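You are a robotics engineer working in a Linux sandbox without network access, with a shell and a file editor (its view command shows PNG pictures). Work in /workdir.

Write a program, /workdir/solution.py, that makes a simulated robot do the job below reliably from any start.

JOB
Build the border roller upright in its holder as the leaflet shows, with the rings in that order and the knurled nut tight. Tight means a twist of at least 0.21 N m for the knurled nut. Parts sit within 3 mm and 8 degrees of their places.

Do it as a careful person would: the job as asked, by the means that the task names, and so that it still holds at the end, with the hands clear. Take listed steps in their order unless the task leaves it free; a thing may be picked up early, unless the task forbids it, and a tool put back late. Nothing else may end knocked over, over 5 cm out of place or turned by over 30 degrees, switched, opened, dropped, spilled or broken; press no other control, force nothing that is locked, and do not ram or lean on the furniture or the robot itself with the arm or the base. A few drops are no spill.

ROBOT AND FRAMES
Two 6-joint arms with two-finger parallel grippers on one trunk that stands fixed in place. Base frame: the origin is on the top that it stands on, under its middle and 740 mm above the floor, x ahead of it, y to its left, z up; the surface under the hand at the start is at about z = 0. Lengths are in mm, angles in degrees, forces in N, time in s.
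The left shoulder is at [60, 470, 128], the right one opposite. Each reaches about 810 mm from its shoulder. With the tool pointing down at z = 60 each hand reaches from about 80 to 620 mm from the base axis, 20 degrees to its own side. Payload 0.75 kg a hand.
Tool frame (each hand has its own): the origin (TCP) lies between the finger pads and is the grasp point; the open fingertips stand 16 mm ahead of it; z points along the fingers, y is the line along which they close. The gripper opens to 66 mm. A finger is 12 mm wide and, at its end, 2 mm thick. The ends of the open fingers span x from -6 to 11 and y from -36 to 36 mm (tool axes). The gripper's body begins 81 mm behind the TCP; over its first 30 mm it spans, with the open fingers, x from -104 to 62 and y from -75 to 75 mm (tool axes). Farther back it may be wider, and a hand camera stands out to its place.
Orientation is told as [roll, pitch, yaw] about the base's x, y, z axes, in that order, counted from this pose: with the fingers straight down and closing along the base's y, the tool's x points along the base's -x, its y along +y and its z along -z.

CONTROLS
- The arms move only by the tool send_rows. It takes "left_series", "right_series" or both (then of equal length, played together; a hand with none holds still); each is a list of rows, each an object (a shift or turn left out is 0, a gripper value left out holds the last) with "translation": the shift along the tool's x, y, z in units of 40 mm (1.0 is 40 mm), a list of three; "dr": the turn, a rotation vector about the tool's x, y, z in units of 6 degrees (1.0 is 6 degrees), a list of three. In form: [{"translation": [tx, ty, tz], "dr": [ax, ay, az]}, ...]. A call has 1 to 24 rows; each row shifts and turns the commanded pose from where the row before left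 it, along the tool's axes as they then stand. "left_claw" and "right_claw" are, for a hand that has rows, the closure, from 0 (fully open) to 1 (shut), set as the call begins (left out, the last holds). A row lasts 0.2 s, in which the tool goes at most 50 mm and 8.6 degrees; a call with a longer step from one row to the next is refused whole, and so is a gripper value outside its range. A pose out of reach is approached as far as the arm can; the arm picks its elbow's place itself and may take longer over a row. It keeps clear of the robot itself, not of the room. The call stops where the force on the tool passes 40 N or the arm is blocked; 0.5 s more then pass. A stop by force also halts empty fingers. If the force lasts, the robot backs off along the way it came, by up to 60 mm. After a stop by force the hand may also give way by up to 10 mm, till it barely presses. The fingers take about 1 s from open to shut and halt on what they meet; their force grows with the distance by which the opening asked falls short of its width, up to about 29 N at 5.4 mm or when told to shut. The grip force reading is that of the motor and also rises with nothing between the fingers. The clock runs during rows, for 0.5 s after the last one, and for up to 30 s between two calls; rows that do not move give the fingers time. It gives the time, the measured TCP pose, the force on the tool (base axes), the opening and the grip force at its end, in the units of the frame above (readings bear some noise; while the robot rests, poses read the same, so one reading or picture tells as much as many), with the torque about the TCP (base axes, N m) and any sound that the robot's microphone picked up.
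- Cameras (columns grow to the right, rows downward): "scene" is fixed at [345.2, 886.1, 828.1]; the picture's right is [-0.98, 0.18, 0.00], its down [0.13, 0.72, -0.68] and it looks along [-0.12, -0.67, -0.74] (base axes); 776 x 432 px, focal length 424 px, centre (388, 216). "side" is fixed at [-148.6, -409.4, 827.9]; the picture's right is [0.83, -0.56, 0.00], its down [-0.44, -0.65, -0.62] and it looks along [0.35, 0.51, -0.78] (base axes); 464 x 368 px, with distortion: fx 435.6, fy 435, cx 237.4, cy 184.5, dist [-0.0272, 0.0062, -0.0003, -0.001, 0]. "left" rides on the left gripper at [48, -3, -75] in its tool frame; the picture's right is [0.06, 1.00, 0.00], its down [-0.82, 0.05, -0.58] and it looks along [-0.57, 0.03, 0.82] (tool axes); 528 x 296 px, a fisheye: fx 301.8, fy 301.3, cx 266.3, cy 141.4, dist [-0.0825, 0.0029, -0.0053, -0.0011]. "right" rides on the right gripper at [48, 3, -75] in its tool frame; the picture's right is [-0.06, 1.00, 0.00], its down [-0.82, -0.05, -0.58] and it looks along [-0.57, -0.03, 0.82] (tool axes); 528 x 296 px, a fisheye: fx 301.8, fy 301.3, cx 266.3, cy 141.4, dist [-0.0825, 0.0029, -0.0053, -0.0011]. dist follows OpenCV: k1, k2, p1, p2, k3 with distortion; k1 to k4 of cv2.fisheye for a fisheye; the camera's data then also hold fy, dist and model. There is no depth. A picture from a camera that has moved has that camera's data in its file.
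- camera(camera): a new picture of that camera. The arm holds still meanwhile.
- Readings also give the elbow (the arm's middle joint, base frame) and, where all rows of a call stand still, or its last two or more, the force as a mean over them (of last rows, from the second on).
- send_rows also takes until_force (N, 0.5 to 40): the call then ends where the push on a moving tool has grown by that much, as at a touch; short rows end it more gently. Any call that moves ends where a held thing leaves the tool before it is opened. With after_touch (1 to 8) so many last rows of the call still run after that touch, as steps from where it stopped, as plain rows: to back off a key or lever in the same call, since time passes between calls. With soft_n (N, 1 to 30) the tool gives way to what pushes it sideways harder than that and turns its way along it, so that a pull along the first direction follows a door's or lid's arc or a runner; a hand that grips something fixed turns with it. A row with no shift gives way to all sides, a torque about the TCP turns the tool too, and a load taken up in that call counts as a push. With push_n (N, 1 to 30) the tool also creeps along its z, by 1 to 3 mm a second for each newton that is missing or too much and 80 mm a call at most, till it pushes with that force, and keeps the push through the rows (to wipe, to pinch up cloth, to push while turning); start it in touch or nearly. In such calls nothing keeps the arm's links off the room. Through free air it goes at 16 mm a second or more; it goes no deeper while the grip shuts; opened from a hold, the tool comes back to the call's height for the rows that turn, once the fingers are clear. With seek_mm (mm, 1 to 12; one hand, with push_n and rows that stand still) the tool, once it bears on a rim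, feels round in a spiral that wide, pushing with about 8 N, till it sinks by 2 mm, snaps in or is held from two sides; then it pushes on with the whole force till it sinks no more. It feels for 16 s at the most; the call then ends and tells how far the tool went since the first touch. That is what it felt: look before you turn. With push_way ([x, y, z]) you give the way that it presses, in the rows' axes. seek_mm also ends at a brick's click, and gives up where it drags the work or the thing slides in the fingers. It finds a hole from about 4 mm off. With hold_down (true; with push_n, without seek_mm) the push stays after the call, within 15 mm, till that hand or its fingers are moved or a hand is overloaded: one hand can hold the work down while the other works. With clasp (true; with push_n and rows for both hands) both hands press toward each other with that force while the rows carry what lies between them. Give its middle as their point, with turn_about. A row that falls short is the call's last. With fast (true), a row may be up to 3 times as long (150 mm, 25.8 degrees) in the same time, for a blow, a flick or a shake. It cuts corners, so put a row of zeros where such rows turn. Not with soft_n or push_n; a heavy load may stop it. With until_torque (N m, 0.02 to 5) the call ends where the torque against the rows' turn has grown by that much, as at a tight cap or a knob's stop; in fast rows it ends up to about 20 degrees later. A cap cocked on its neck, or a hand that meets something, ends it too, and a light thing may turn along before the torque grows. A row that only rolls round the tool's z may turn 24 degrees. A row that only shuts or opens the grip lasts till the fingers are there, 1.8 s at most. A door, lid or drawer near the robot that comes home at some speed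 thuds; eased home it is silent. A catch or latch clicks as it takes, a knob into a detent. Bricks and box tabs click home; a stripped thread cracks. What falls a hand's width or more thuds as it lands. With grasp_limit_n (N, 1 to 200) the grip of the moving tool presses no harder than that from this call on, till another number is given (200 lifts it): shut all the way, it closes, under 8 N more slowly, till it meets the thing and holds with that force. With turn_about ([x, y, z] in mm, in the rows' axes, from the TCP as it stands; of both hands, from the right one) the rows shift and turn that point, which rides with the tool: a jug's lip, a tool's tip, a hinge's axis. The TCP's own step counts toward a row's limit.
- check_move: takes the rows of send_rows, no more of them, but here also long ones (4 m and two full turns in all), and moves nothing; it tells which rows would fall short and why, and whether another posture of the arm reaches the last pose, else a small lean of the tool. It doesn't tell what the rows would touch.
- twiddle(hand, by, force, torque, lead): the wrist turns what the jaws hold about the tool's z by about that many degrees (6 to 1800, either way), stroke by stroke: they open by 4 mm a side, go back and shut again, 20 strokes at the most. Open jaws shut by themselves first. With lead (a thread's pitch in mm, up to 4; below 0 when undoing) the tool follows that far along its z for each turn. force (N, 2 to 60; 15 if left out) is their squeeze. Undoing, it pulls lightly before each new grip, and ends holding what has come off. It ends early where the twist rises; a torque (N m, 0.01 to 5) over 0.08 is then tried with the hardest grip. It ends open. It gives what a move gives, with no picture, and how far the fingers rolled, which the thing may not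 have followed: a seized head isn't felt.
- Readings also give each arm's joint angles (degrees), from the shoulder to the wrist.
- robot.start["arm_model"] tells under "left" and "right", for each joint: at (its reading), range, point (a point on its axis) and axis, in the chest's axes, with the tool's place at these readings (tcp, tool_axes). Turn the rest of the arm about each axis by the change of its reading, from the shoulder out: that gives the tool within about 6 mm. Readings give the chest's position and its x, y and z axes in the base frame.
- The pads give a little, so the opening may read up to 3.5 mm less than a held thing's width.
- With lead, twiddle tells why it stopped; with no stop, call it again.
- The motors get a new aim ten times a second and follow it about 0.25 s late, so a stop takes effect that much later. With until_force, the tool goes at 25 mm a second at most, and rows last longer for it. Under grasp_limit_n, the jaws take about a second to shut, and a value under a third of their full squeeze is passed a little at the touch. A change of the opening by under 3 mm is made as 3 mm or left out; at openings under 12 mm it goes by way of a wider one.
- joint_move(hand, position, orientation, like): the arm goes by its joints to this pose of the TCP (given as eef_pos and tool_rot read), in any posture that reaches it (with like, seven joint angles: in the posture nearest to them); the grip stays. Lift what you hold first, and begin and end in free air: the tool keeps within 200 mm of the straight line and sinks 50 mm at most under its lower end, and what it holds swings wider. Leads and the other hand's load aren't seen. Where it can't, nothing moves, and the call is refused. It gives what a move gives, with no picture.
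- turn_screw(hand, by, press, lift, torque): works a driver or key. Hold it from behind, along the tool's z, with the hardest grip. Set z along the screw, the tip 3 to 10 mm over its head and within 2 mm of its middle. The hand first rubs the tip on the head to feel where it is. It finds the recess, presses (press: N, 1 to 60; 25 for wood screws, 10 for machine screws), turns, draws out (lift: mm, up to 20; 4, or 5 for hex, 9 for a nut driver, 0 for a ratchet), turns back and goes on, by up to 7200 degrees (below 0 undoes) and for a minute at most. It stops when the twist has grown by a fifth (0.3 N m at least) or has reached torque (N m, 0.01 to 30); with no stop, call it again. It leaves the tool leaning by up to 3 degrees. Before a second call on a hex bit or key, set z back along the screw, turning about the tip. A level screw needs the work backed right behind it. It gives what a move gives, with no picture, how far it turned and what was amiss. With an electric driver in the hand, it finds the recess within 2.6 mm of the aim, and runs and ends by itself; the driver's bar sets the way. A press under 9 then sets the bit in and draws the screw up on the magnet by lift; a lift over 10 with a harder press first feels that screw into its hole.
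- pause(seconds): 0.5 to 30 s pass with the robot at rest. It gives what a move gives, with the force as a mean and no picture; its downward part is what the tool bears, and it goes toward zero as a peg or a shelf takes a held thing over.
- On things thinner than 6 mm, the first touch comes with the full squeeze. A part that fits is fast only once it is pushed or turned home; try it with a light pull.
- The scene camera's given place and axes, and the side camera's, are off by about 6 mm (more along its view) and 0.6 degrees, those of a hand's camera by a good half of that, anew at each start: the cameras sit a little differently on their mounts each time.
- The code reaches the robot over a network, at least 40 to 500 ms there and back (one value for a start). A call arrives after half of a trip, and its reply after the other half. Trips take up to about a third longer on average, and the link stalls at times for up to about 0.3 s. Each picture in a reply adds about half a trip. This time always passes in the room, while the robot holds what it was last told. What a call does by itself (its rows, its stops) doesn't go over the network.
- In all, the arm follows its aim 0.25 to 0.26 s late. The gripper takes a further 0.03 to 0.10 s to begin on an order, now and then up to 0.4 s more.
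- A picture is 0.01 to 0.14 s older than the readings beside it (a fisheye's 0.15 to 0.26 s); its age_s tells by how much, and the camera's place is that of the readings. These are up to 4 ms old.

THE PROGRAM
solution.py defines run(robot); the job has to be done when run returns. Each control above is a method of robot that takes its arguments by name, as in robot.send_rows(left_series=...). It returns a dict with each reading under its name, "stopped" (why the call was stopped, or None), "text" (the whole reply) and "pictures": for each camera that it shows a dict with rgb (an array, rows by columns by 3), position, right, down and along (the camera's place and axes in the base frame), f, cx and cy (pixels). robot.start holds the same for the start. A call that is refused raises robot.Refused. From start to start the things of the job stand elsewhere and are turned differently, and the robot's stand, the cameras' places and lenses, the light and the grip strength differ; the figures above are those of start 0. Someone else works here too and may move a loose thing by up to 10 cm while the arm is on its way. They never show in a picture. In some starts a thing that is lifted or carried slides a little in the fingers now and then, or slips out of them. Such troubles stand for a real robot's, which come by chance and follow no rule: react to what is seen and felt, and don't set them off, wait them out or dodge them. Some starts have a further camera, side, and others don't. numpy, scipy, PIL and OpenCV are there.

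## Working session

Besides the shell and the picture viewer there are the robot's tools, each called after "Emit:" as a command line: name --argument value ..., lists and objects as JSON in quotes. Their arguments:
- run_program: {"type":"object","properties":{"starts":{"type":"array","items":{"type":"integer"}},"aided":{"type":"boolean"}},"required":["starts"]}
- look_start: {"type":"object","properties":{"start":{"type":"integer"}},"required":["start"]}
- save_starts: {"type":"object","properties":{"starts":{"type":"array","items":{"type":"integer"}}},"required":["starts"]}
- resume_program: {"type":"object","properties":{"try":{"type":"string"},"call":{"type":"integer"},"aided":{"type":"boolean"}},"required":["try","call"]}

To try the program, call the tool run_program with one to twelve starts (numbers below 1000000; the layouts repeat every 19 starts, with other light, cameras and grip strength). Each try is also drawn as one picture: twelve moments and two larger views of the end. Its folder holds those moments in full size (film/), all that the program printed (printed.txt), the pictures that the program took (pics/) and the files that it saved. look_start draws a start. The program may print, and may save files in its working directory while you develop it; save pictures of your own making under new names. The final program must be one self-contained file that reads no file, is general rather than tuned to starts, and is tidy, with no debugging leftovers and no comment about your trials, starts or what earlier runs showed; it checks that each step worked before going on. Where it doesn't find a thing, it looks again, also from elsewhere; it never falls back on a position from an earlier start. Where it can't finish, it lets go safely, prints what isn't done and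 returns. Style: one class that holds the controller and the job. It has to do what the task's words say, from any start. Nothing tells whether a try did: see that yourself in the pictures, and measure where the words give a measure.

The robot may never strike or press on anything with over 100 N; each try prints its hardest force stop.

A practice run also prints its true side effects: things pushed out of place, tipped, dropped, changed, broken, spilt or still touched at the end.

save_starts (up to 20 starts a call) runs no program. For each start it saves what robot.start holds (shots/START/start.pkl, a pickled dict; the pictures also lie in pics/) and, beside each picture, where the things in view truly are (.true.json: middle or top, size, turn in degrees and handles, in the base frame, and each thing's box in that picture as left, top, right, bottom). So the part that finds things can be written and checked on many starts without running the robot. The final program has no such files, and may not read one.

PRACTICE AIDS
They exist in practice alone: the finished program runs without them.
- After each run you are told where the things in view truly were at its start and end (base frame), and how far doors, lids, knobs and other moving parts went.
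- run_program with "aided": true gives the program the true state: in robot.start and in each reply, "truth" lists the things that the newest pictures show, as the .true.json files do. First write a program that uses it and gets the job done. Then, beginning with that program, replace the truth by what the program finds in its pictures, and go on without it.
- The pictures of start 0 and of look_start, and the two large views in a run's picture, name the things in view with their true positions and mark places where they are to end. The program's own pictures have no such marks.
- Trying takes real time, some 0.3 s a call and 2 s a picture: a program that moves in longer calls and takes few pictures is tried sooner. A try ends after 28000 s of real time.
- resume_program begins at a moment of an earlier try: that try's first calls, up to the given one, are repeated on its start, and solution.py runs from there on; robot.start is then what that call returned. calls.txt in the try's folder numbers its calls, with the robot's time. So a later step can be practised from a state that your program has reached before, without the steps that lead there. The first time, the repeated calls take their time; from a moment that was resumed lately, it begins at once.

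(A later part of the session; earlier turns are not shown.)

```bash
cd /workdir; cat src/p3_motion.py src/p4_see.py
```

```text
class RollerBuilder:
    """The controller of both arms and the job."""

    def __init__(self, robot):
        self.robot = robot
        self.arms = [self.describe_arm(name, side) for name, side in (("left", -1), ("right", 1))]
        self.now = None
        self.take_readings(robot.start)
        self.holder = self.spindle = None
        self.fixtures = []
        self.loose = []

    def describe_arm(self, name, side):
        """An arm's state: `aim` is its command, and `fit` its calibration (see `camera_pose`)."""
        start = self.robot.start
        picture = start["pictures"][name]
        axes = Rotation.from_euler("xyz", start[name + "_tool_rot"], degrees=True).as_matrix() @ DOWN
        return SimpleNamespace(
            name=name, side=side, shoulder=np.add(start["chest position"], start["arm_model"][name]["point"][1]),
            lens={key: picture[key] for key in ("f", "fy", "cx", "cy", "dist")},
            mount=axes.T @ np.stack([picture["right"], picture["down"], picture["along"]], 1),
            fit=np.zeros(15), aim=None, rising=np.zeros(6, int), extra_lag=np.zeros((2, 6)),
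            read=None, opening=FULL_OPENING, load=np.zeros((0, 4)), sight=None)

    # ---------------------------------------------------------------- moving

    def take_readings(self, reply):
        self.now = reply
        for arm in self.arms:
            axes = Rotation.from_euler("xyz", reply[arm.name + "_tool_rot"], degrees=True).as_matrix() @ DOWN
            arm.read = inverse(arm.side, reply[arm.name + "_eef_pos"] - arm.shoulder, axes)
            arm.opening = reply[arm.name + "_opening"]
        return reply

    def send(self, arm, rows, claw=None, **options):
        if claw is not None:
            options[arm.name + "_claw"] = float(np.clip(claw, 0, 1))
        return self.take_readings(self.robot.send_rows(**{arm.name + "_series": rows}, **options))

    @staticmethod
    def joints(arm):
        """The arm's calibrated joint angles."""
        return arm.read + arm.fit[:6]

    def pose(self, arm, joints=None):
        """The true TCP and tool axes, now or at the given calibrated joint angles."""
        tcp, axes, _ = forward(arm.side, self.joints(arm) if joints is None else joints)
        return tcp + arm.shoulder + arm.fit[6:9], axes

    @staticmethod
    def solve(arm, tcp, axes):
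        return inverse(arm.side, tcp - arm.shoulder - arm.fit[6:9], axes)

    @staticmethod
    def lag(arm, read):
        return (typical_lag(read) + arm.extra_lag)[arm.rising, np.arange(6)]

    def synchronise(self, arm):
        """Gives the arm an absolute command where it stands, so that its command is known again."""
        aim = arm.read - typical_lag(arm.read).mean(0)
        tcp, axes, _ = forward(arm.side, aim)
        self.take_readings(self.robot.joint_move(
            hand=arm.name, position=(tcp + arm.shoulder).tolist(), like=np.insert(aim, 2, 0).tolist(),
            orientation=Rotation.from_matrix(axes @ DOWN).as_euler("xyz", degrees=True).tolist()))
        arm.aim = aim

    def follow(self, arm, path, learn=False, **options):
        """Runs through calibrated joint angles, leading each joint by its friction; tells why it stopped, if so."""
        began = last = arm.read
        aims = []
        for read in path - arm.fit[:6]:
            moving = np.abs(read - last) > 0.02
            arm.rising = np.where(moving, read > last, arm.rising).astype(int)
            last = np.where(moving, read, last)
            if not aims and len(path) > 1:
                aims.append(began - self.lag(arm, began))
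            aims.append(read - self.lag(arm, read))
        tcps, axes, _ = forward(arm.side, np.array([arm.aim] + aims))
        rows = [row for i in range(len(aims)) for row in rows_between(tcps[i], axes[i], tcps[i + 1], axes[i + 1])]
        for first in range(0, len(rows), 24):
            stopped = self.send(arm, rows[first:first + 24], **options)["stopped"]
            if stopped:
                arm.aim = arm.read - self.lag(arm, arm.read)
                return stopped
        arm.aim = aims[-1]
        if learn:
            miss = np.clip(arm.read - (path[-1] - arm.fit[:6]), -0.5, 0.5)
            arm.extra_lag[arm.rising, np.arange(6)] += miss
            arm.extra_lag = np.clip(arm.extra_lag, -1.2, 1.2)
        return None

    def line(self, arm, tcp, axes, step=12.0, **options):
        """Moves the tool straight to a true pose."""
        start, start_axes = self.pose(arm)
        twist = to_vector(start_axes.T @ axes)
        share = eased(max(norm(tcp - start), 5 * norm(twist)), step)[:, None]
        return self.follow(arm, self.solve(arm, start + share * (tcp - start), start_axes @ from_vector(share * twist)),
                           **options)

    def settle(self, arm, tcp, axes, tolerance=0.5):
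        """Works off what friction left over, in free air; gives the distance that remains."""
        goal = self.solve(arm, tcp, axes)
        for _ in range(6):
            if norm(self.pose(arm)[0] - tcp) < tolerance and np.abs(goal - self.joints(arm)).max() < 0.7:
                break
            now = self.joints(arm)
            self.follow(arm, np.where(np.abs(goal - now) > [0.025, 0.025, 0.04, 0.06, 0.06, 0.3], goal, now)[None],
                        learn=True)
        return norm(self.pose(arm)[0] - tcp)

    def set_opening(self, arm, width, **options):
        return self.send(arm, [{}], claw=1 - width / FULL_OPENING, **options)

    # ---------------------------------------------------------------- keeping clear

    def balls(self, arm, joints, opening, load):
        """Middles and radii of balls that fill the fingers, the hand, what it holds and the forearm."""
        finger = FINGER_BALLS + [0, opening / 2, 0, 0]
        local = np.vstack([finger, finger * [1, -1, 1, 1], BODY_BALLS, load])
        tcp, axes, elbow = forward(arm.side, joints)
        wrist = tcp - HAND * axes[..., 2]
        link = wrist[..., None, :] + np.linspace(0, 1, 6)[:, None] * (elbow - wrist)[..., None, :]
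        middles = np.concatenate([tcp[..., None, :] + local[:, :3] @ np.swapaxes(axes, -1, -2), link], -2)
        return middles + arm.shoulder + arm.fit[6:9], np.r_[local[:, 3], np.full(6, 52.0)]

    def obstacles(self, arm, spare=()):
        """Distance functions of all that the arm has to keep clear of, but for the things in `spare`."""
        other = self.arms[arm is self.arms[0]]
        tcp, axes, elbow = forward(other.side, self.joints(other))
        tcp, elbow = tcp + other.shoulder, elbow + other.shoulder
        out = [post(np.array([-5.0, 0.0]), 55, 1000), rod(tcp - 110 * axes[:, 2], tcp - HAND * axes[:, 2], 130),
               rod(tcp - HAND * axes[:, 2], elbow, 60), rod(elbow, other.shoulder, 60)]
        for shoulder in (arm.shoulder, other.shoulder):
            out += [post(shoulder, 105, 10), post(shoulder, 75, 170)]
        for thing in self.fixtures + self.loose:
            if not any(thing is skipped for skipped in spare):
                out += thing.solids
        return out

    def clearance(self, arm, joints, opening=None, load=None, spare=(), floor=0.0):
        """The least distance to the room in each posture; below zero for postures that the arm lacks."""
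        out = np.full(len(joints), -100.0)
        usable = within_limits(joints - arm.fit[:6])
        middles, radii = self.balls(arm, joints[usable], arm.opening if opening is None else opening,
                                    arm.load if load is None else load)
        distance = middles[..., 2] - floor
        for solid in self.obstacles(arm, spare):
            distance = np.minimum(distance, solid(middles))
        out[usable] = (distance - radii).min(-1)
        return out

    def raised(self, arm, joints, height):
        """The posture with the TCP lifted to a height, and drawn in as far as that needs."""
        tcp, axes, _ = forward(arm.side, joints)
        wrist = tcp - HAND * axes[:, 2] + max(height - tcp[2] - arm.shoulder[2], 0) * UP
        wrist[:2] *= min(1, np.sqrt(max(590 ** 2 - wrist[2] ** 2, 1)) / norm(wrist[:2]))
        return np.clip(inverse(arm.side, wrist + HAND * axes[:, 2], axes), JOINT_LOW + 5, JOINT_HIGH - 5)

    def strides(self, arm, start, goal, step):
        tcps, axes, _ = forward(arm.side, np.linspace(start, goal, 9))
        twist = norm(to_vector(np.swapaxes(axes[:-1], 1, 2) @ axes[1:])).sum()
        share = eased(max(norm(np.diff(tcps, axis=0)).sum(), 5.5 * twist), step)
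        return start + share[:, None] * (goal - start)

    def route(self, arm, goal):
        """Corners of a clear way through the joints to a posture, or None."""
        start = np.clip(self.joints(arm), JOINT_LOW + arm.fit[:6] + 0.01, JOINT_HIGH + arm.fit[:6] - 0.01)
        ends = np.array([start, goal])
        slack = np.minimum(self.clearance(arm, ends) - 2, 25)
        tcps = self.pose(arm, ends)[0]
        ways = [[]] + [[self.raised(arm, start, low), self.raised(arm, goal, high)]
                       for low, high in sorted(product((110, 170, 240, 310, 380), repeat=2), key=sum)]
        ways += [[way[0], PARKED + (way[0] + way[1]) / 2 * [1, 0, 0, 0, 0, 1], way[1]] for way in ways[1:]]
        for way in ways:
            corners = [start] + way + [goal]
            path = np.vstack([self.strides(arm, a, b, 14) for a, b in zip(corners, corners[1:])])
            gone = norm(self.pose(arm, path)[0][:, None] - tcps)
            if (self.clearance(arm, path) >= np.minimum((slack + 0.15 * gone).min(1), 25)).all():
                return corners
        return None

    def travel(self, arm, goal, step=40.0):
        """Goes to a posture by a clear way; tells whether it got there."""
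        for _ in range(2):
            corners = self.route(arm, goal)
            if corners is None:
                return False
            stopped = self.follow(arm, np.vstack([self.strides(arm, a, b, step) for a, b in zip(corners, corners[1:])
                                                  if b is goal or np.abs(b - a).max() > 0.1]))
            if not stopped and np.abs(self.joints(arm) - goal).max() < 2.5:
                return True
            self.synchronise(arm)
        return False

    # ---------------------------------------------------------------- looking

    def photograph(self, arm):
        """A picture from a hand at rest, with the posture that it was taken in."""
        self.send(arm, [{}])
        picture = self.robot.camera(camera=arm.name)["pictures"][arm.name]
        return SimpleNamespace(arm=arm, read=arm.read, opening=arm.opening, rgb=picture["rgb"])

    def learn_sight(self, arm, views):
        """Learns which pixels the open fingers hide, the table's colour and the camera's grain."""
        pictures = np.array([cv2.blur(view.rgb, (3, 3)) for view in views], np.float32)
        brightest = np.sort(pictures.max(-1), axis=0)[-2]
        hidden = cv2.morphologyEx((brightest < 0.55 * np.percentile(brightest, 80)).astype(np.uint8),
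                                  cv2.MORPH_OPEN, np.ones((3, 3)))
        clear = (cv2.dilate(hidden, np.ones((9, 9))) == 0).astype(np.float32)
        clear[:2] = clear[-2:] = clear[:, :2] = clear[:, -2:] = 0
        grid = plane(np.array([[80, -420], [420, 420]]), 0, 8)
        colours = []
        for view, picture in zip(views, pictures):
            pixels = project(view, grid)
            colours.append(sample(picture, pixels)[sample(clear, pixels) > 0.99])
        arm.sight = SimpleNamespace(clear=clear, table=np.median(np.vstack(colours), axis=0))

    def develop(self, view):
        """Adds the colours as shares of the table's, the mask of the free pixels and the least telling contrast."""
        arm = view.arm
        image = cv2.GaussianBlur(view.rgb.astype(np.float32), (0, 0), 0.7) / arm.sight.table.astype(np.float32)
        view.clear = arm.sight.clear
        if view.opening < FULL_OPENING - 3:
            rays = pixel_rays(arm.lens, np.indices(image.shape[1::-1]).T.astype(float))
            rays = rays @ (arm.mount @ from_vector(arm.fit[12:])).T
            lens = LENS_PLACE * [1, arm.side, 1] + arm.mount @ arm.fit[9:12]
            view.clear = view.clear.copy()
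            for ball, side in product(FINGER_BALLS + [0, view.opening / 2, 0, 0], (-1, 1)):
                offset = ball[:3] * [1, side, 1] - lens
                view.clear[rays @ offset > np.sqrt(offset @ offset - ball[3] ** 2)] = 0
        bare = like_table(image) & (view.clear > 0)
        if bare.mean() > 0.05:
            image /= np.median(image[bare], axis=0)
        ripple = norm(image[:, 2:] - image[:, :-2])[view.clear[:, 1:-1] > 0]
        view.image, view.grain = image, max(0.03, 2.5 * np.percentile(ripple, 35))
        return view

    def look(self, arm):
        return self.develop(self.photograph(arm))

    def viewpoints(self, arm, target, distances, pitches=(0, 20, 35), rolls=(0,), row=115):
        """Postures in which the hand camera has the target between the open fingers."""
        yaw, pitch, roll, distance = np.array(list(product(range(0, 360, 15), pitches, rolls, distances)), float).T
        axes = turn(2, yaw) @ turn(1, pitch) @ turn(0, roll) @ DOWN
        gaze = arm.mount @ pixel_rays(arm.lens, np.array([arm.lens["cx"], row]))
        return self.solve(arm, target - apply(axes, LENS_PLACE * [1, arm.side, 1] + distance[:, None] * gaze), axes)

    def calibration_postures(self, arm, count):
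        """Views of the holder from above anything that may stand near it, with the wrist in very different postures."""
        options = self.viewpoints(arm, self.holder.place, (270, 310, 360), (-10, 5, 20, 35, 50, 65), (-25, 0, 25))
        options = options[self.clearance(arm, options, floor=170) > 20]
        chosen = [options[np.argmin(norm(options - self.joints(arm)))]]
        while len(chosen) < count:
            apart = norm((options[:, None] - chosen) * [2, 2, 2, 1.5, 1.5, 0.6]).min(1)
            chosen.append(options[np.argmax(apart)])
        return sorted(chosen, key=lambda joints: joints[5])

    def find_holder(self, views):
        """Sets the holder where most pictures show it; tells whether any did."""
        spots = [spot for spot in (spot_holder(view, WORK_AREA, range(-90, 90, 12)) for view in views) if spot[0] > 0.3]
        if not spots:
            return False
        scores, places, yaws = (np.array(column) for column in zip(*spots))
        near = norm(places[:, None] - places) < 60
        weights = scores * near[np.argmax(near @ scores ** 2)]
        yaw = np.angle(weights @ np.exp(2j * np.radians(yaws)), deg=True) / 2
        self.holder = new_holder(weights @ places / weights.sum(), turn(2, yaw))
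        return True

    def calibrate(self, views):
        """Fits both arms' errors and the holder's pose to all pictures of the holder; tells whether that worked."""
        holder = self.holder
        corners = np.array(list(product((-40, 40), (-50, 50), (6,))), float)
        marks = []
        for view in views:
            yaws = heading(holder.axes[:, 0]) + np.arange(-12, 13, 3)
            score, place, yaw = spot_holder(view, around(holder.place, 150), yaws)
            if score > 0.3:
                pixels = project(view, corners @ turn(2, yaw).T + place)
                marks.append(SimpleNamespace(view=view, thing=holder, points=np.repeat(corners, 2, 0),
                                             pixels=np.repeat(pixels, 2, 0), across=np.tile(np.eye(2), (4, 1))))
        views = [mark.view for mark in marks]
        adjust(marks, [holder], (30, 30, 0, 0, 0, 10), 3.0, self.arms)
        for reach in (6, 4, 2.5, 2):
            adjust([find_edges(view, holder, reach) for view in views], [holder], (30, 30, 0, 0, 0, 10), reach / 4, self.arms)
        return all(sum(support(holder, [view]) > 0.6 for view in views if view.arm is arm) >= 5 for arm in self.arms)

    def tour(self, arm, postures):
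        """Pictures from those of the postures that the arm gets to."""
        return [self.photograph(arm) for joints in postures if self.travel(arm, joints)]

    def survey(self):
        """Calibrates the arms on the holder and maps the table."""
        unknown = SimpleNamespace(solids=[slab(np.zeros(3), np.eye(3), np.array([900, 900, 170]))])
        self.fixtures = [unknown]
        for arm in self.arms:
            self.synchronise(arm)
        for arm in self.arms[::-1]:
            self.park(arm)
        views = []
        for arm in self.arms:
            taken = self.tour(arm, SURVEY)
            self.learn_sight(arm, taken)
            views += [self.develop(view) for view in taken]
            self.park(arm)
        self.find_holder(views)
        unknown.solids.append(slab(self.holder.place + [380, 0, 0], np.eye(3), np.array([150, 900, 275])))
        for arm in self.arms:
            views += [self.develop(view) for view in self.tour(arm, self.calibration_postures(arm, 6))]
            self.park(arm)
        self.calibrate(views)
        self.views = views
        parts = spot_parts(views, WORK_AREA)
        leaflet = spot_leaflet(views)
        self.fixtures = [self.holder, leaflet, spot_clutter(views, parts + [self.holder, leaflet])]
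        self.spindle = spot_spindle(views, WORK_AREA, parts + self.fixtures)
        self.loose = parts + [self.spindle]
```

```bash
cd /workdir; cat src/p5_plan.py dev/t2.py dev/log.py dev/build.py dev/dat.py
```

```text
    # ---------------------------------------------------------------- choosing grips

    def park(self, arm):
        if np.abs(self.joints(arm) - PARKED).max() > 6:
            self.travel(arm, PARKED)

    @staticmethod
    def grips(thing):
        """Ways to hold a thing: the TCP and tool axes in the thing's own axes, and what each way costs."""
        if thing.name == "spindle":
            yaw, pitch, height = np.array(list(product(range(0, 360, 90), range(-120, 121, 10), (80, 100))), float).T
            cost = np.abs(pitch) / 10 + (height - 80) / 20
        else:
            pitches = (0,) if thing.name == "nut" else range(-30, 31, 10)
            yaw, pitch = np.array(list(product(range(0, 360, 10), pitches)), float).T
            height = thing.height / 2 + 1.5 + np.abs(pitch) / 20
            cost = (pitch / 12) ** 2
        axes = turn(2, yaw) @ turn(1, pitch) @ DOWN
        pad = PAD * [thing.name != "nut", 1, 1]
        return height[:, None] * UP - axes @ pad, axes, cost

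    @staticmethod
    def tool_pose(place, axes, grip):
        """Where the tool is when the thing that it holds with this grip has this pose."""
        return place + apply(axes, grip[0]), axes @ grip[1]

    def cost(self, arm, tcps, axes, opening, spare):
        """How awkward tool poses are for an arm: infinite where it lacks the room or the reach."""
        joints = self.solve(arm, tcps, axes)
        room = self.clearance(arm, joints, opening, np.zeros((0, 4)), spare, floor=-12)
        edge = np.minimum(joints - arm.fit[:6] - JOINT_LOW, JOINT_HIGH - joints + arm.fit[:6])
        cramped = np.maximum(1 - edge / [8, 8, 22, 15, 12, 15], 0) ** 2
        return np.where(room > 2, 6 * np.maximum(1 - room / 20, 0) ** 2 + 4 * cramped.sum(-1), np.inf)

    def pick_cost(self, arm, thing, grip):
        tcps, axes = self.tool_pose(thing.place, thing.axes, grip)
        ways = [(tcps, min(thing.width + 16, FULL_OPENING)), (tcps - 25 * axes[..., 2], min(thing.width + 16, FULL_OPENING)),
                (tcps - STANDOFF * axes[..., 2], FULL_OPENING), (tcps + 30 * UP, thing.width)]
        return np.max([self.cost(arm, tcp, axes, opening, [thing]) for tcp, opening in ways], axis=0)

    def place_cost(self, arm, thing, grip, place, axes, rises):
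        """The cost of bringing a thing down to a pose, from each of the heights above it in `rises`."""
        tcps, tool = self.tool_pose(place, axes, grip)
        return np.max([self.cost(arm, tcps + rise * UP, tool, FULL_OPENING, [thing, self.spindle]) for rise in rises], axis=0)

    def destination(self, thing):
        """The place and the equivalent axes in which a thing joins the roller, and the heights that it comes through."""
        if thing.name == "spindle":
            return self.holder.place + SEAT * UP, self.holder.axes @ turn(2, np.arange(4) * 90), (0, 35, 50)
        spindle = self.spindle
        turns = np.arange(0, 360, 30 if thing.name == "nut" else 90)
        top = spindle.place + STUD_TOP * UP
        return top, spindle.axes @ turn(2, turns), (2, -12) if thing.name == "nut" else (8, -35, -80)

    def choose(self, thing):
        """The least costly arm and grip to take a thing from where it is to the roller."""
        tcps, axes, own = self.grips(thing)
        place, turns, rises = self.destination(thing)
        best = SimpleNamespace(cost=np.inf)
        for arm in self.arms:
            picking = own + self.pick_cost(arm, thing, (tcps, axes))
            usable = np.flatnonzero(np.isfinite(picking))
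            for goal in turns if len(usable) else ():
                total = picking[usable] + self.place_cost(arm, thing, (tcps[usable], axes[usable]), place, goal, rises)
                if total.min() < best.cost:
                    i = usable[total.argmin()]
                    best = SimpleNamespace(cost=total.min(), arm=arm, grip=(tcps[i], axes[i]), goal=goal)
        return best
def run(robot):
    b=Dev(robot)
    try: exp(b)
    except Exception: b.say(traceback.format_exc());print('CRASH')
    b.save()
def exp(b):
    b.survey();b.say([p.name for p in b.loose],b.holder.place)
    def err(arm,tcp,R):
        p,A=b.pose(arm);return p-tcp,to_vector(A@R.T),np.array(b.now[arm.name+'_ft_force'])
    def pick(t):
        b.tag=t.name
        pl=b.choose(t);arm=pl.arm;b.park(b.arms[arm is b.arms[0]])
        tcp,R=b.tool_pose(t.place,t.axes,pl.grip);b.say('PICK',t.name,arm.name,pl.cost,'lean',lean(R[:,2]),b.solve(arm,tcp,R))
        ok=b.travel(arm,b.solve(arm,tcp-STANDOFF*R[:,2],R));assert ok
        v=b.look(arm);p0=t.place.copy();y0=heading(t.axes[:,0])
        s=snap(t,[v],(5,5,0,0,0,5) if t.name=='spindle' else (5,5,3,0,0,0),(10,5,2.5))
        if t.name not in('nut','spindle'): read_hole(t,[v])
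        b.say(' look',s,t.place-p0,wrap(heading(t.axes[:,0])-y0,90))
        tcp,R=b.tool_pose(t.place,t.axes,pl.grip)
        if t.width<45: b.set_opening(arm,t.width+16)
        b.line(arm,tcp-18*R[:,2],R);b.say(' pre',*err(arm,tcp-18*R[:,2],R));n=len(b.L.log);b.settle(arm,tcp-18*R[:,2],R,1.0);b.say(' settled',len(b.L.log)-n,*err(arm,tcp-18*R[:,2],R))
        b.line(arm,tcp,R,5);b.say(' at',*err(arm,tcp,R));n=len(b.L.log);b.settle(arm,tcp,R,.7);b.say(' settled',len(b.L.log)-n,*err(arm,tcp,R))
        b.look(arm)
        b.set_opening(arm,0);b.say(' shut',arm.opening,b.now[arm.name+'_gripper_force'],*err(arm,tcp,R))
        p,A=b.pose(arm);grip=((p-t.place)@t.axes,t.axes.T@A);b.look(arm)
        st=b.line(arm,tcp+30*UP,R,8);b.say(' lifted',st,arm.opening,*err(arm,tcp+30*UP,R))
        b.loose=[x for x in b.loose if x is not t]
        loc=np.array([[0,0,z,12] for z in range(5,160,16)]) if t.name=='spindle' else np.array([[14*np.cos(a),14*np.sin(a),t.height/2,11] for a in np.arange(6)*1.047])
        arm.load=np.c_[(loc[:,:3]-grip[0])@grip[1],loc[:,3]]
        return arm,inhand(arm,t,grip),pl.goal
    def inhand(arm,t,grip):
        v=b.look(arm);p,A=b.pose(arm);t.axes=A@grip[1].T;t.place=p-t.axes@grip[0];p0,A0=t.place,t.axes
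        s=snap(t,[v],(3,3,3,3,3,3),(12,6,3,2))
        if t.name not in('nut','spindle'): read_hole(t,[v])
        b.say(' inhand',s,(t.place-p0)@A,to_vector(t.axes@A0.T)@A)
        b.v=v
        return grip if t.name=='spindle' or s<.6 else ((p-t.place)@t.axes,t.axes.T@A)
    def seeholder():
        h=new_holder(b.holder.place,b.holder.axes);s=snap(h,[b.v],(4,4,0,0,0,0),(5,3,2));b.say(' holder',s,h.place-b.holder.place)
    t=b.spindle;arm,grip,goal=pick(t)
    place=b.holder.place+SEAT*UP
    tcp,R=b.tool_pose(place,goal,grip)
    assert b.travel(arm,b.solve(arm,tcp+50*UP,R),25)
    b.line(arm,tcp+28*UP,R,6);b.settle(arm,tcp+28*UP,R);b.say(' above',*err(arm,tcp+28*UP,R));inhand(arm,t,grip);seeholder()
    for z in(15,7,1):
        st=b.line(arm,tcp+z*UP,R,4);b.say(' down',z,st,*err(arm,tcp+z*UP,R))
    b.look(arm);b.set_opening(arm,66);arm.load=np.zeros((0,4));b.look(arm);t.place,t.axes=place,goal;b.fixtures.append(t)
    b.line(arm,tcp-95*R[:,2],R);v=b.look(arm);u=new_spindle(place,goal);b.say(' seated',snap(u,[v],(3,3,3,2,2,5)),u.place-place,to_vector(u.axes@goal.T))
    top=SEAT+STUD_TOP;level=SEAT+COLLAR_HIGH
    for name in LEAFLET_ORDER+('nut',):
        t=min([p for p in b.loose if p.name==name],key=lambda p:b.choose(p).cost)
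        arm,grip,goal=pick(t);base=b.holder.place
        at=lambda z:b.tool_pose(base+z*UP,goal,grip)
        assert b.travel(arm,b.solve(arm,*at(top+(8 if name!='nut' else 6))))
        grip=inhand(arm,t,grip);seeholder()
        b.line(arm,*at(top+4),5);n=len(b.L.log);b.settle(arm,*at(top+4));b.say(' above',len(b.L.log)-n,*err(arm,*at(top+4)))
        if name=='nut': b.look(arm);break
        zs=np.arange(top-30,level,-1.);q=b.solve(arm,*b.tool_pose(base+zs[:,None]*UP,goal,grip)) if len(zs) else None
        low=level+.5
        if len(zs):
            room=b.clearance(arm,q,t.width,np.zeros((0,4)));low=zs[np.argmax(room<2)-1] if (room<2).any() else low
        for z in[z for z in(top-10,top-22,top-40) if z>low+3]+[low]:
            st=b.line(arm,*at(z),4 if z>top-45 else 8);b.say(' down',z,st,*err(arm,*at(z)))
        b.look(arm);b.set_opening(arm,66);arm.load=np.zeros((0,4));b.say(' drop',low-level,[l for l in b.now['text'].split('\n') if 'sound' in l or 'hear' in l])
        v=b.look(arm);t.place,t.axes=base+level*UP,goal;b.say(' seat',snap(t,[v],(2,2,6,0,0,0),(10,5,2.5)),t.place-base-level*UP)
        level+=t.height;b.fixtures.append(t)
        p,R=b.pose(arm);b.line(arm,p*[1,1,0]+(top+24)*UP,R,20)
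    b.say('end',len(b.L.log))
import pickle,time,traceback
np.set_printoptions(precision=2,suppress=True,linewidth=200)
class Logged:
    def __init__(s,robot):
        s.r=robot;s.start=robot.start;s.Refused=robot.Refused;s.log=[];s.truth={}
    def __getattr__(s,name):
        def f(**k):
            o=getattr(s.r,name)(**k)
            if o.get('truth'): s.truth=o['truth']
            s.log.append((name,k,{a:b for a,b in o.items() if a!='pictures'}));return o
        return f
class Dev(RollerBuilder):
    def __init__(s,robot):
        s.L=Logged(robot);s.shots=[];s.tag='survey';s.lines=[];super().__init__(s.L)
    def say(s,*a): s.lines.append('[%d|%d] '%(len(s.L.log),len(s.shots))+' '.join(('%.2f'%x if isinstance(x,(float,np.floating)) else str(x)) for x in a))
    def photograph(s,arm):
        v=super().photograph(arm)
        s.shots.append(dict(hand=arm.name,tag=s.tag,pic=dict(rgb=v.rgb),read=v.read,now={k:x for k,x in s.now.items() if k!='pictures'},truth=s.L.truth,call=len(s.L.log),fit=arm.fit.copy(),things=s.state()));return v
    def state(s): return [(t.name,t.place.copy(),t.axes.copy()) for t in s.loose if t is not None]
    def save(s,**k):
        T={}
        for x in s.shots:
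            if x['tag']=='survey':
                for t in x['truth'] or []: T[(t['name'],tuple(t['centre']))]=t
        pickle.dump(dict(start=s.L.start,shots=s.shots,truth=list(T.values()),log=s.L.log,fits=[a.fit for a in s.arms],holder=s.holder and (s.holder.place,s.holder.axes),**k),open('data.pkl','wb'))
        open('notes.txt','w').write('\n'.join(s.lines)+'\n')
import sys,glob,os
# build.py [tail.py] : concatenates the pieces into solution.py
src='/workdir/src/'
parts=sorted(glob.glob(src+'p[0-8]*.py'))
txt=''.join(open(p).read() for p in parts)
open('/workdir/dev/core.py','w').write(txt)
if len(sys.argv)>1:
    txt+='\n\n'+open('/workdir/dev/log.py').read()+'\n\n'+''.join(open(a).read() for a in sys.argv[1:])
else: txt+=open(src+'p9_run.py').read()
open('/workdir/solution.py','w').write(txt)
compile(txt,'solution.py','exec');print(len(txt.split('\n')),'lines')
from core import *
import pickle,glob
from PIL import Image
np.set_printoptions(precision=2,suppress=True,linewidth=200)
def load(run): return pickle.load(open(f"/workdir/runs/{run}/data.pkl",'rb'))
def tile(ims,cols,out='/tmp/m.png',s=1):
    h=max(i.shape[0] for i in ims);w=max(i.shape[1] for i in ims);W=np.zeros((h*((len(ims)+cols-1)//cols),w*cols,3),np.uint8)
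    for k,i in enumerate(ims):
        if i.ndim==2: i=np.stack([i]*3,-1)
        W[k//cols*h:k//cols*h+i.shape[0],k%cols*w:k%cols*w+i.shape[1]]=np.clip(i,0,255)
    if s!=1: W=cv2.resize(W,None,fx=s,fy=s,interpolation=cv2.INTER_AREA if s<1 else cv2.INTER_CUBIC)
    Image.fromarray(W).save(out)
import time,json
class View(SimpleNamespace):
    __eq__=object.__eq__;__hash__=object.__hash__
def rebuild(run):
    D=load(run);b=RollerBuilder(SimpleNamespace(start=D['start']));A={a.name:a for a in b.arms}
    V=[View(arm=A[s['hand']],read=s['read'],opening=s['now'][s['hand']+'_opening'],rgb=s['pic']['rgb'],tag=s['tag']) for s in D['shots']]
    for a in b.arms: b.learn_sight(a,[v for v in V if v.arm is a and v.tag=='survey'])
    for v in V: b.develop(v)
    return D,b,V
def overlay(v,things,z=2,crop=None,size=90,gain=1):
    im=np.clip(v.rgb*float(gain),0,255).astype(np.uint8)
    if crop is not None:
        c=np.round(project(v,np.array(crop,float))).astype(int);o=c-size;im=cv2.getRectSubPix(im,(2*size+1,2*size+1),(float(c[0]),float(c[1])))
    else: o=np.zeros(2)
    im=cv2.resize(im,None,fx=z,fy=z,interpolation=cv2.INTER_CUBIC)
    for t in things:
        P,_=t.outline((eye(v)[0]-t.place)@t.axes)
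        for u in project(v,P@t.axes.T+t.place):
            if np.abs(u).max()<2000: cv2.circle(im,tuple(np.round(((u-o+.5)*z-.5)*16).astype(int)),12,(255,0,0),-1,cv2.LINE_AA,4)
    return im[::-1,::-1]
NAMES={'dot ring':'blue ring','diamond ring':'red ring','bar ring':'yellow ring','cross ring':'green ring','knurled nut':'nut'}
def cal(run):
    import os
    D,b,V=rebuild(run);f=f'/tmp/cal_{run}.pkl'
    if os.path.exists(f):
        fits,p,R=pickle.load(open(f,'rb'));b.holder=new_holder(p,R)
        for a,x in zip(b.arms,fits): a.fit=x
    else:
        assert b.find_holder([v for v in V if v.tag=='survey']);assert b.calibrate(V);pickle.dump(([a.fit for a in b.arms],b.holder.place,b.holder.axes),open(f,'wb'))
    T=D['truth'];blk=[t for t in T if t['name']=='spindle block'][0];h=np.array(blk['centre'])*[1,1,0]-[80,150,0]
    for t in T:
        t['name']=NAMES.get(t['name'],t['name']);t['p']=b.holder.axes@(np.array(t['centre'])-h)+b.holder.place;t['y']=t['yaw']+heading(b.holder.axes[:,0])
    return D,b,V,T
```

```bash
cd /workdir; ls runs; ls runs/007* | head -50; cat runs/007*1/notes.txt 2>/dev/null | head -80; cat dev/lag.py dev/bun.py
```

```text
002_start0
003_start0
004_start10
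005_start10
006_start0
006_start12
007_start1
007_start12
runs/007_start1:
calls.txt
data.pkl
film
film.png
notes.txt
pics
printed.txt
solution.py

runs/007_start12:
calls.txt
data.pkl
film
film.png
notes.txt
pics
printed.txt
solution.py
[103|30] ['red ring', 'yellow ring', 'nut', 'blue ring', 'spacer', 'green ring', 'spacer', 'end disc', 'end disc', 'spacer', 'spindle'] [276.08  51.04   0.  ]
[103|30] PICK spindle left 0.00 lean 0.00 [ 25.41  27.65  76.58  -0.    75.77 117.98]
[106|31]  look 0.69 [-1.6   3.05  0.  ] 4.76
[108|31]  pre [-0.03  1.   -1.09] [ 0.18  0.11 -0.2 ] [ 2.1 -1.4  3.5]
[114|31]  settled 6 [ 1.21 -0.61 -0.12] [-0.22  0.08 -0.2 ] [ 9.9 -3.5 -1.9]
[115|31]  at [ 0.63 -1.34  2.65] [-0.23 -0.02 -0.08] [ 1.  -0.3  4.5]
[118|31]  settled 3 [-0.21  0.55  0.06] [-0.04  0.   -0.09] [14.3 -5.5 -0.8]
[121|32]  shut 13.70 20.90 [-0.5   0.35  0.27] [ 0.07 -0.09 -0.09] [10.4 -4.4 -0.1]
[124|33]  lifted None 13.70 [-1.9  -0.1  -4.57] [0.35 0.41 0.15] [ 3.1 -1.4 -8.2]
[126|34]  inhand 0.88 [-3.95  0.08  4.45] [ 0.25 -4.17 -0.77]
[135|34]  above [ 0.   -0.22  1.76] [-0.38 -0.18 -0.  ] [  8.3 -14.7  -1.6]
[137|35]  inhand 0.98 [ 1.76 -0.49 -5.33] [ 0.76  0.06 -0.82]
[137|35]  holder 0.78 [-0.48  0.92  0.  ]
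[138|35]  down 15 None [0.55 0.83 1.53] [-0.17  0.03  0.03] [ 1.1 -1.5  3.5]
[139|35]  down 7 None [-1.03 -0.38  1.26] [ 0.1  -0.38 -0.4 ] [-0.1  1.2  1.5]
[140|35]  down 1 None [-0.22 -0.44  1.55] [ 0.3  -0.19 -0.12] [ 0.9 -1.   2.8]
[148|38]  seated 0.90 [-0.37  1.56 -0.78] [ 0.64 -0.45  0.02]
[148|38] PICK end disc left 3.14 lean 20.00 [  76.     56.21   41.25  -10.67   65.34 -147.52]
[153|39]  look 1.00 [-0.4   0.28  3.18] -0.28
[154|39]  pre [-1.05 -0.15  1.3 ] [ 0.18 -0.17 -0.07] [-4.7 17.9  0.5]
[156|39]  settled 2 [-0.38 -0.19  0.46] [-0.21 -0.02 -0.13] [  6.4 -24.7  -1.2]
[157|39]  at [ 0.72 -0.1   1.87] [-0.06  0.11  0.27] [-1.4  2.2  2.9]
[163|39]  settled 6 [-0.54  1.37 -0.62] [ 0.42  0.03 -0.  ] [-5.1 18.6  0.4]
[166|40]  shut 49.00 19.90 [-0.15  0.42  0.88] [0.36 0.1  0.08] [-5.5 17.   1.2]
[169|41]  lifted None 49.00 [-0.59  0.84 -4.98] [0.84 0.28 0.7 ] [ 1.4 -4.6 -7.6]
[171|42]  inhand 0.88 [ 2.11 -0.4   2.09] [-2.66  3.12  5.08]
[174|43]  inhand 0.97 [-0.86  0.15  0.65] [ 3.6  -5.86 -0.8 ]
[174|43]  holder 0.33 [-0.81 -0.44  0.  ]
[181|43]  above 6 [-0.33 -0.32  0.6 ] [-0.13 -0.11  0.04] [  3.3 -10.   -0.9]
[182|43]  down 159.40 None [ 1.14  0.12 -0.1 ] [-0.13  0.11 -0.21] [ 1.  -3.3  2.8]
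[183|43]  down 147.40 None [-0.99 -1.26  2.13] [-0.2  -0.17 -0.34] [ 0.3 -0.9  3.8]
[184|43]  down 129.40 None [-0.42 -1.07  2.29] [-0.42  0.03 -0.39] [-0.5 -1.   4.3]
[185|43]  down 68.40 None [ 0.45 -0.79  2.94] [-0.36  0.09 -0.07] [ 0.  -1.6  3.9]
[188|44]  drop 29.00 []
[190|45]  seat 0.57 [-1.15 -1.21  6.39]
[191|45] PICK blue ring left 0.09 lean 0.00 [ 85.12  10.9  118.25  -0.    50.84  54.91]
[191|45] Traceback (most recent call last):
  File "solution.py", line 1031, in run
    try: exp(b)
         ~~~^^^
  File "solution.py", line 1080, in exp
    arm,grip,goal=pick(t);base=b.holder.place
                  ~~~~^^^
  File "solution.py", line 1042, in pick
    ok=b.travel(arm,b.solve(arm,tcp-STANDOFF*R[:,2],R));assert ok
                                                               ^^
AssertionError

from dat import *
def lagdata(run):
    D=load(run);b=RollerBuilder(SimpleNamespace(start=D['start']));A={a.name:a for a in b.arms};cmd={};out=[]
    for i,(n,k,o) in enumerate(D['log']):
        if 'left_eef_pos' not in o: continue
        old={h:A[h].read.copy() for h in A};b.take_readings(o)
        if n=='joint_move':
            a=A[k['hand']];cmd[a.name]=(np.array(k['position'])-a.shoulder,Rotation.from_euler('xyz',k['orientation'],degrees=True).as_matrix()@DOWN)
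        if n=='send_rows':
            for h,a in A.items():
                if h+'_series' in k:
                    p,R=cmd[h];qs=[inverse(a.side,p,R)]
                    for r in k[h+'_series']:
                        p=p+R@np.array(r.get('translation',[0,0,0]))*40;R=R@from_vector(np.array(r.get('dr',[0,0,0]))*6);qs.append(inverse(a.side,p,R))
                    cmd[h]=(p,R)
                    if o['stopped']: cmd[h]=forward(a.side,a.read)[:2]
                    out.append(dict(i=i+1,h=h,qs=np.array(qs),old=old[h],new=a.read.copy(),jr=np.delete(o[h+'_joint angles'],2),stop=o['stopped'],F=o[h+'_ft_force']))
    return out
from dat import *
import sys
def setup(run):
    D,b,V=rebuild(run);b.holder=new_holder(*D['holder'])
    for a,f in zip(b.arms,D['fits']): a.fit=f
    for v,s in zip(V,D['shots']): b.develop(v);v.shot=s
    return D,b,V
def pairs(D,b,V):
    "things at rest on the table per view, using the truth of each shot"
    T0=D['truth'];blk=[t for t in T0 if t['name']=='spindle block'][0];h=np.array(blk['centre'])*[1,1,0]-[80,150,0]
    things={};out=[]
    for v in V:
        if v.opening<40: continue
        for t in v.shot['truth'] or []:
            n=NAMES.get(t['name'],t['name'])
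            if n not in SIZES or t['centre'][2]>8.5 or t['tilt']>1: continue
            k=(n,)+tuple(t['centre'])
            if k not in things: things[k]=new_part(n,b.holder.axes@(np.array(t['centre'])*[1,1,0]-h)+b.holder.place,np.eye(3));things[k].vs=[]
            if in_sight(things[k].place,[v]): things[k].vs.append(v)
    return [t for t in things.values() if len(t.vs)>=3]
def bundle(b,things,hv,reaches=(5,3,2),extra=None,spread=FIT_SPREAD):
    kinds=['end disc','spacer','nut','ring'];sc=np.zeros(4);H=b.holder
    kid=lambda t:kinds.index(t.name.split()[-1] if 'ring' in t.name else t.name)
    for reach in reaches:
        M=[find_edges(v,t,reach) for t in things for v in t.vs]+[find_edges(v,H,reach) for v in hv]
        M=[m for m in M if m.shown>.5*m.total and len(m.points)>.7*m.shown and norm(eye(m.view)[0]-m.thing.place)<450]
        vs=list({id(m.view):m.view for m in M}.values());p0=[t.place.copy() for t in things+[H]];A0=H.axes
        def res(x,full=False):
            for i,a in enumerate(b.arms): a.fit=x[15*i:15*i+15]*spread
            for i,t in enumerate(things+[H]): t.place=p0[i]+[*x[35+2*i:37+2*i]*10,0]
            H.axes=turn(2,x[34]*5)@A0;E={id(v):eye(v) for v in vs};o=[]
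            for m in M:
                P=m.points if m.thing is H else m.points*(1+np.array([1,1,0])*x[30+kid(m.thing)]*.1)
                p,R=E[id(m.view)];o.append(((to_pixels(m.view.arm.lens,(P@m.thing.axes.T+m.thing.place-p)@R)-m.pixels)*m.across).sum(1))
            if full: return o
            o=np.concatenate(o)/.5;return np.r_[np.sign(o)*np.sqrt(np.log1p(o*o))*.5,x]
        x=np.r_[b.arms[0].fit/spread,b.arms[1].fit/spread,sc,np.zeros(3+2*len(things))];x=least_squares(res,x,max_nfev=8).x;sc=x[30:34];o=res(x,True)
    print('radii',[round(SIZES[k if k!='ring' else 'red ring'][0]*(1+.1*s),2) for k,s in zip(kinds,sc)],'med',np.median(np.abs(np.concatenate(o))))
    return M,o
if __name__=='__main__':
  for run in sys.argv[1:]:
    D,b,V=setup(run);things=pairs(D,b,V)
    for t in things: snap(t,[v for v in t.vs if v.tag=='survey'],FLAT)
    hv=[v for v in V if v.tag=='survey' and support(b.holder,[v])>.6]
    for a in b.arms: print(a.fit)
    M,o=bundle(b,things,hv,(8,4,2.5))
    for a in b.arms: print(a.fit)
    for m,r in zip(M,o):
        d=norm(eye(m.view)[0]-m.thing.place)
        if d<200: print(V.index(m.view),m.thing.name,round(d),np.median(np.abs(r)).round(2),r.mean().round(2),end=' | ')
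    print()
```

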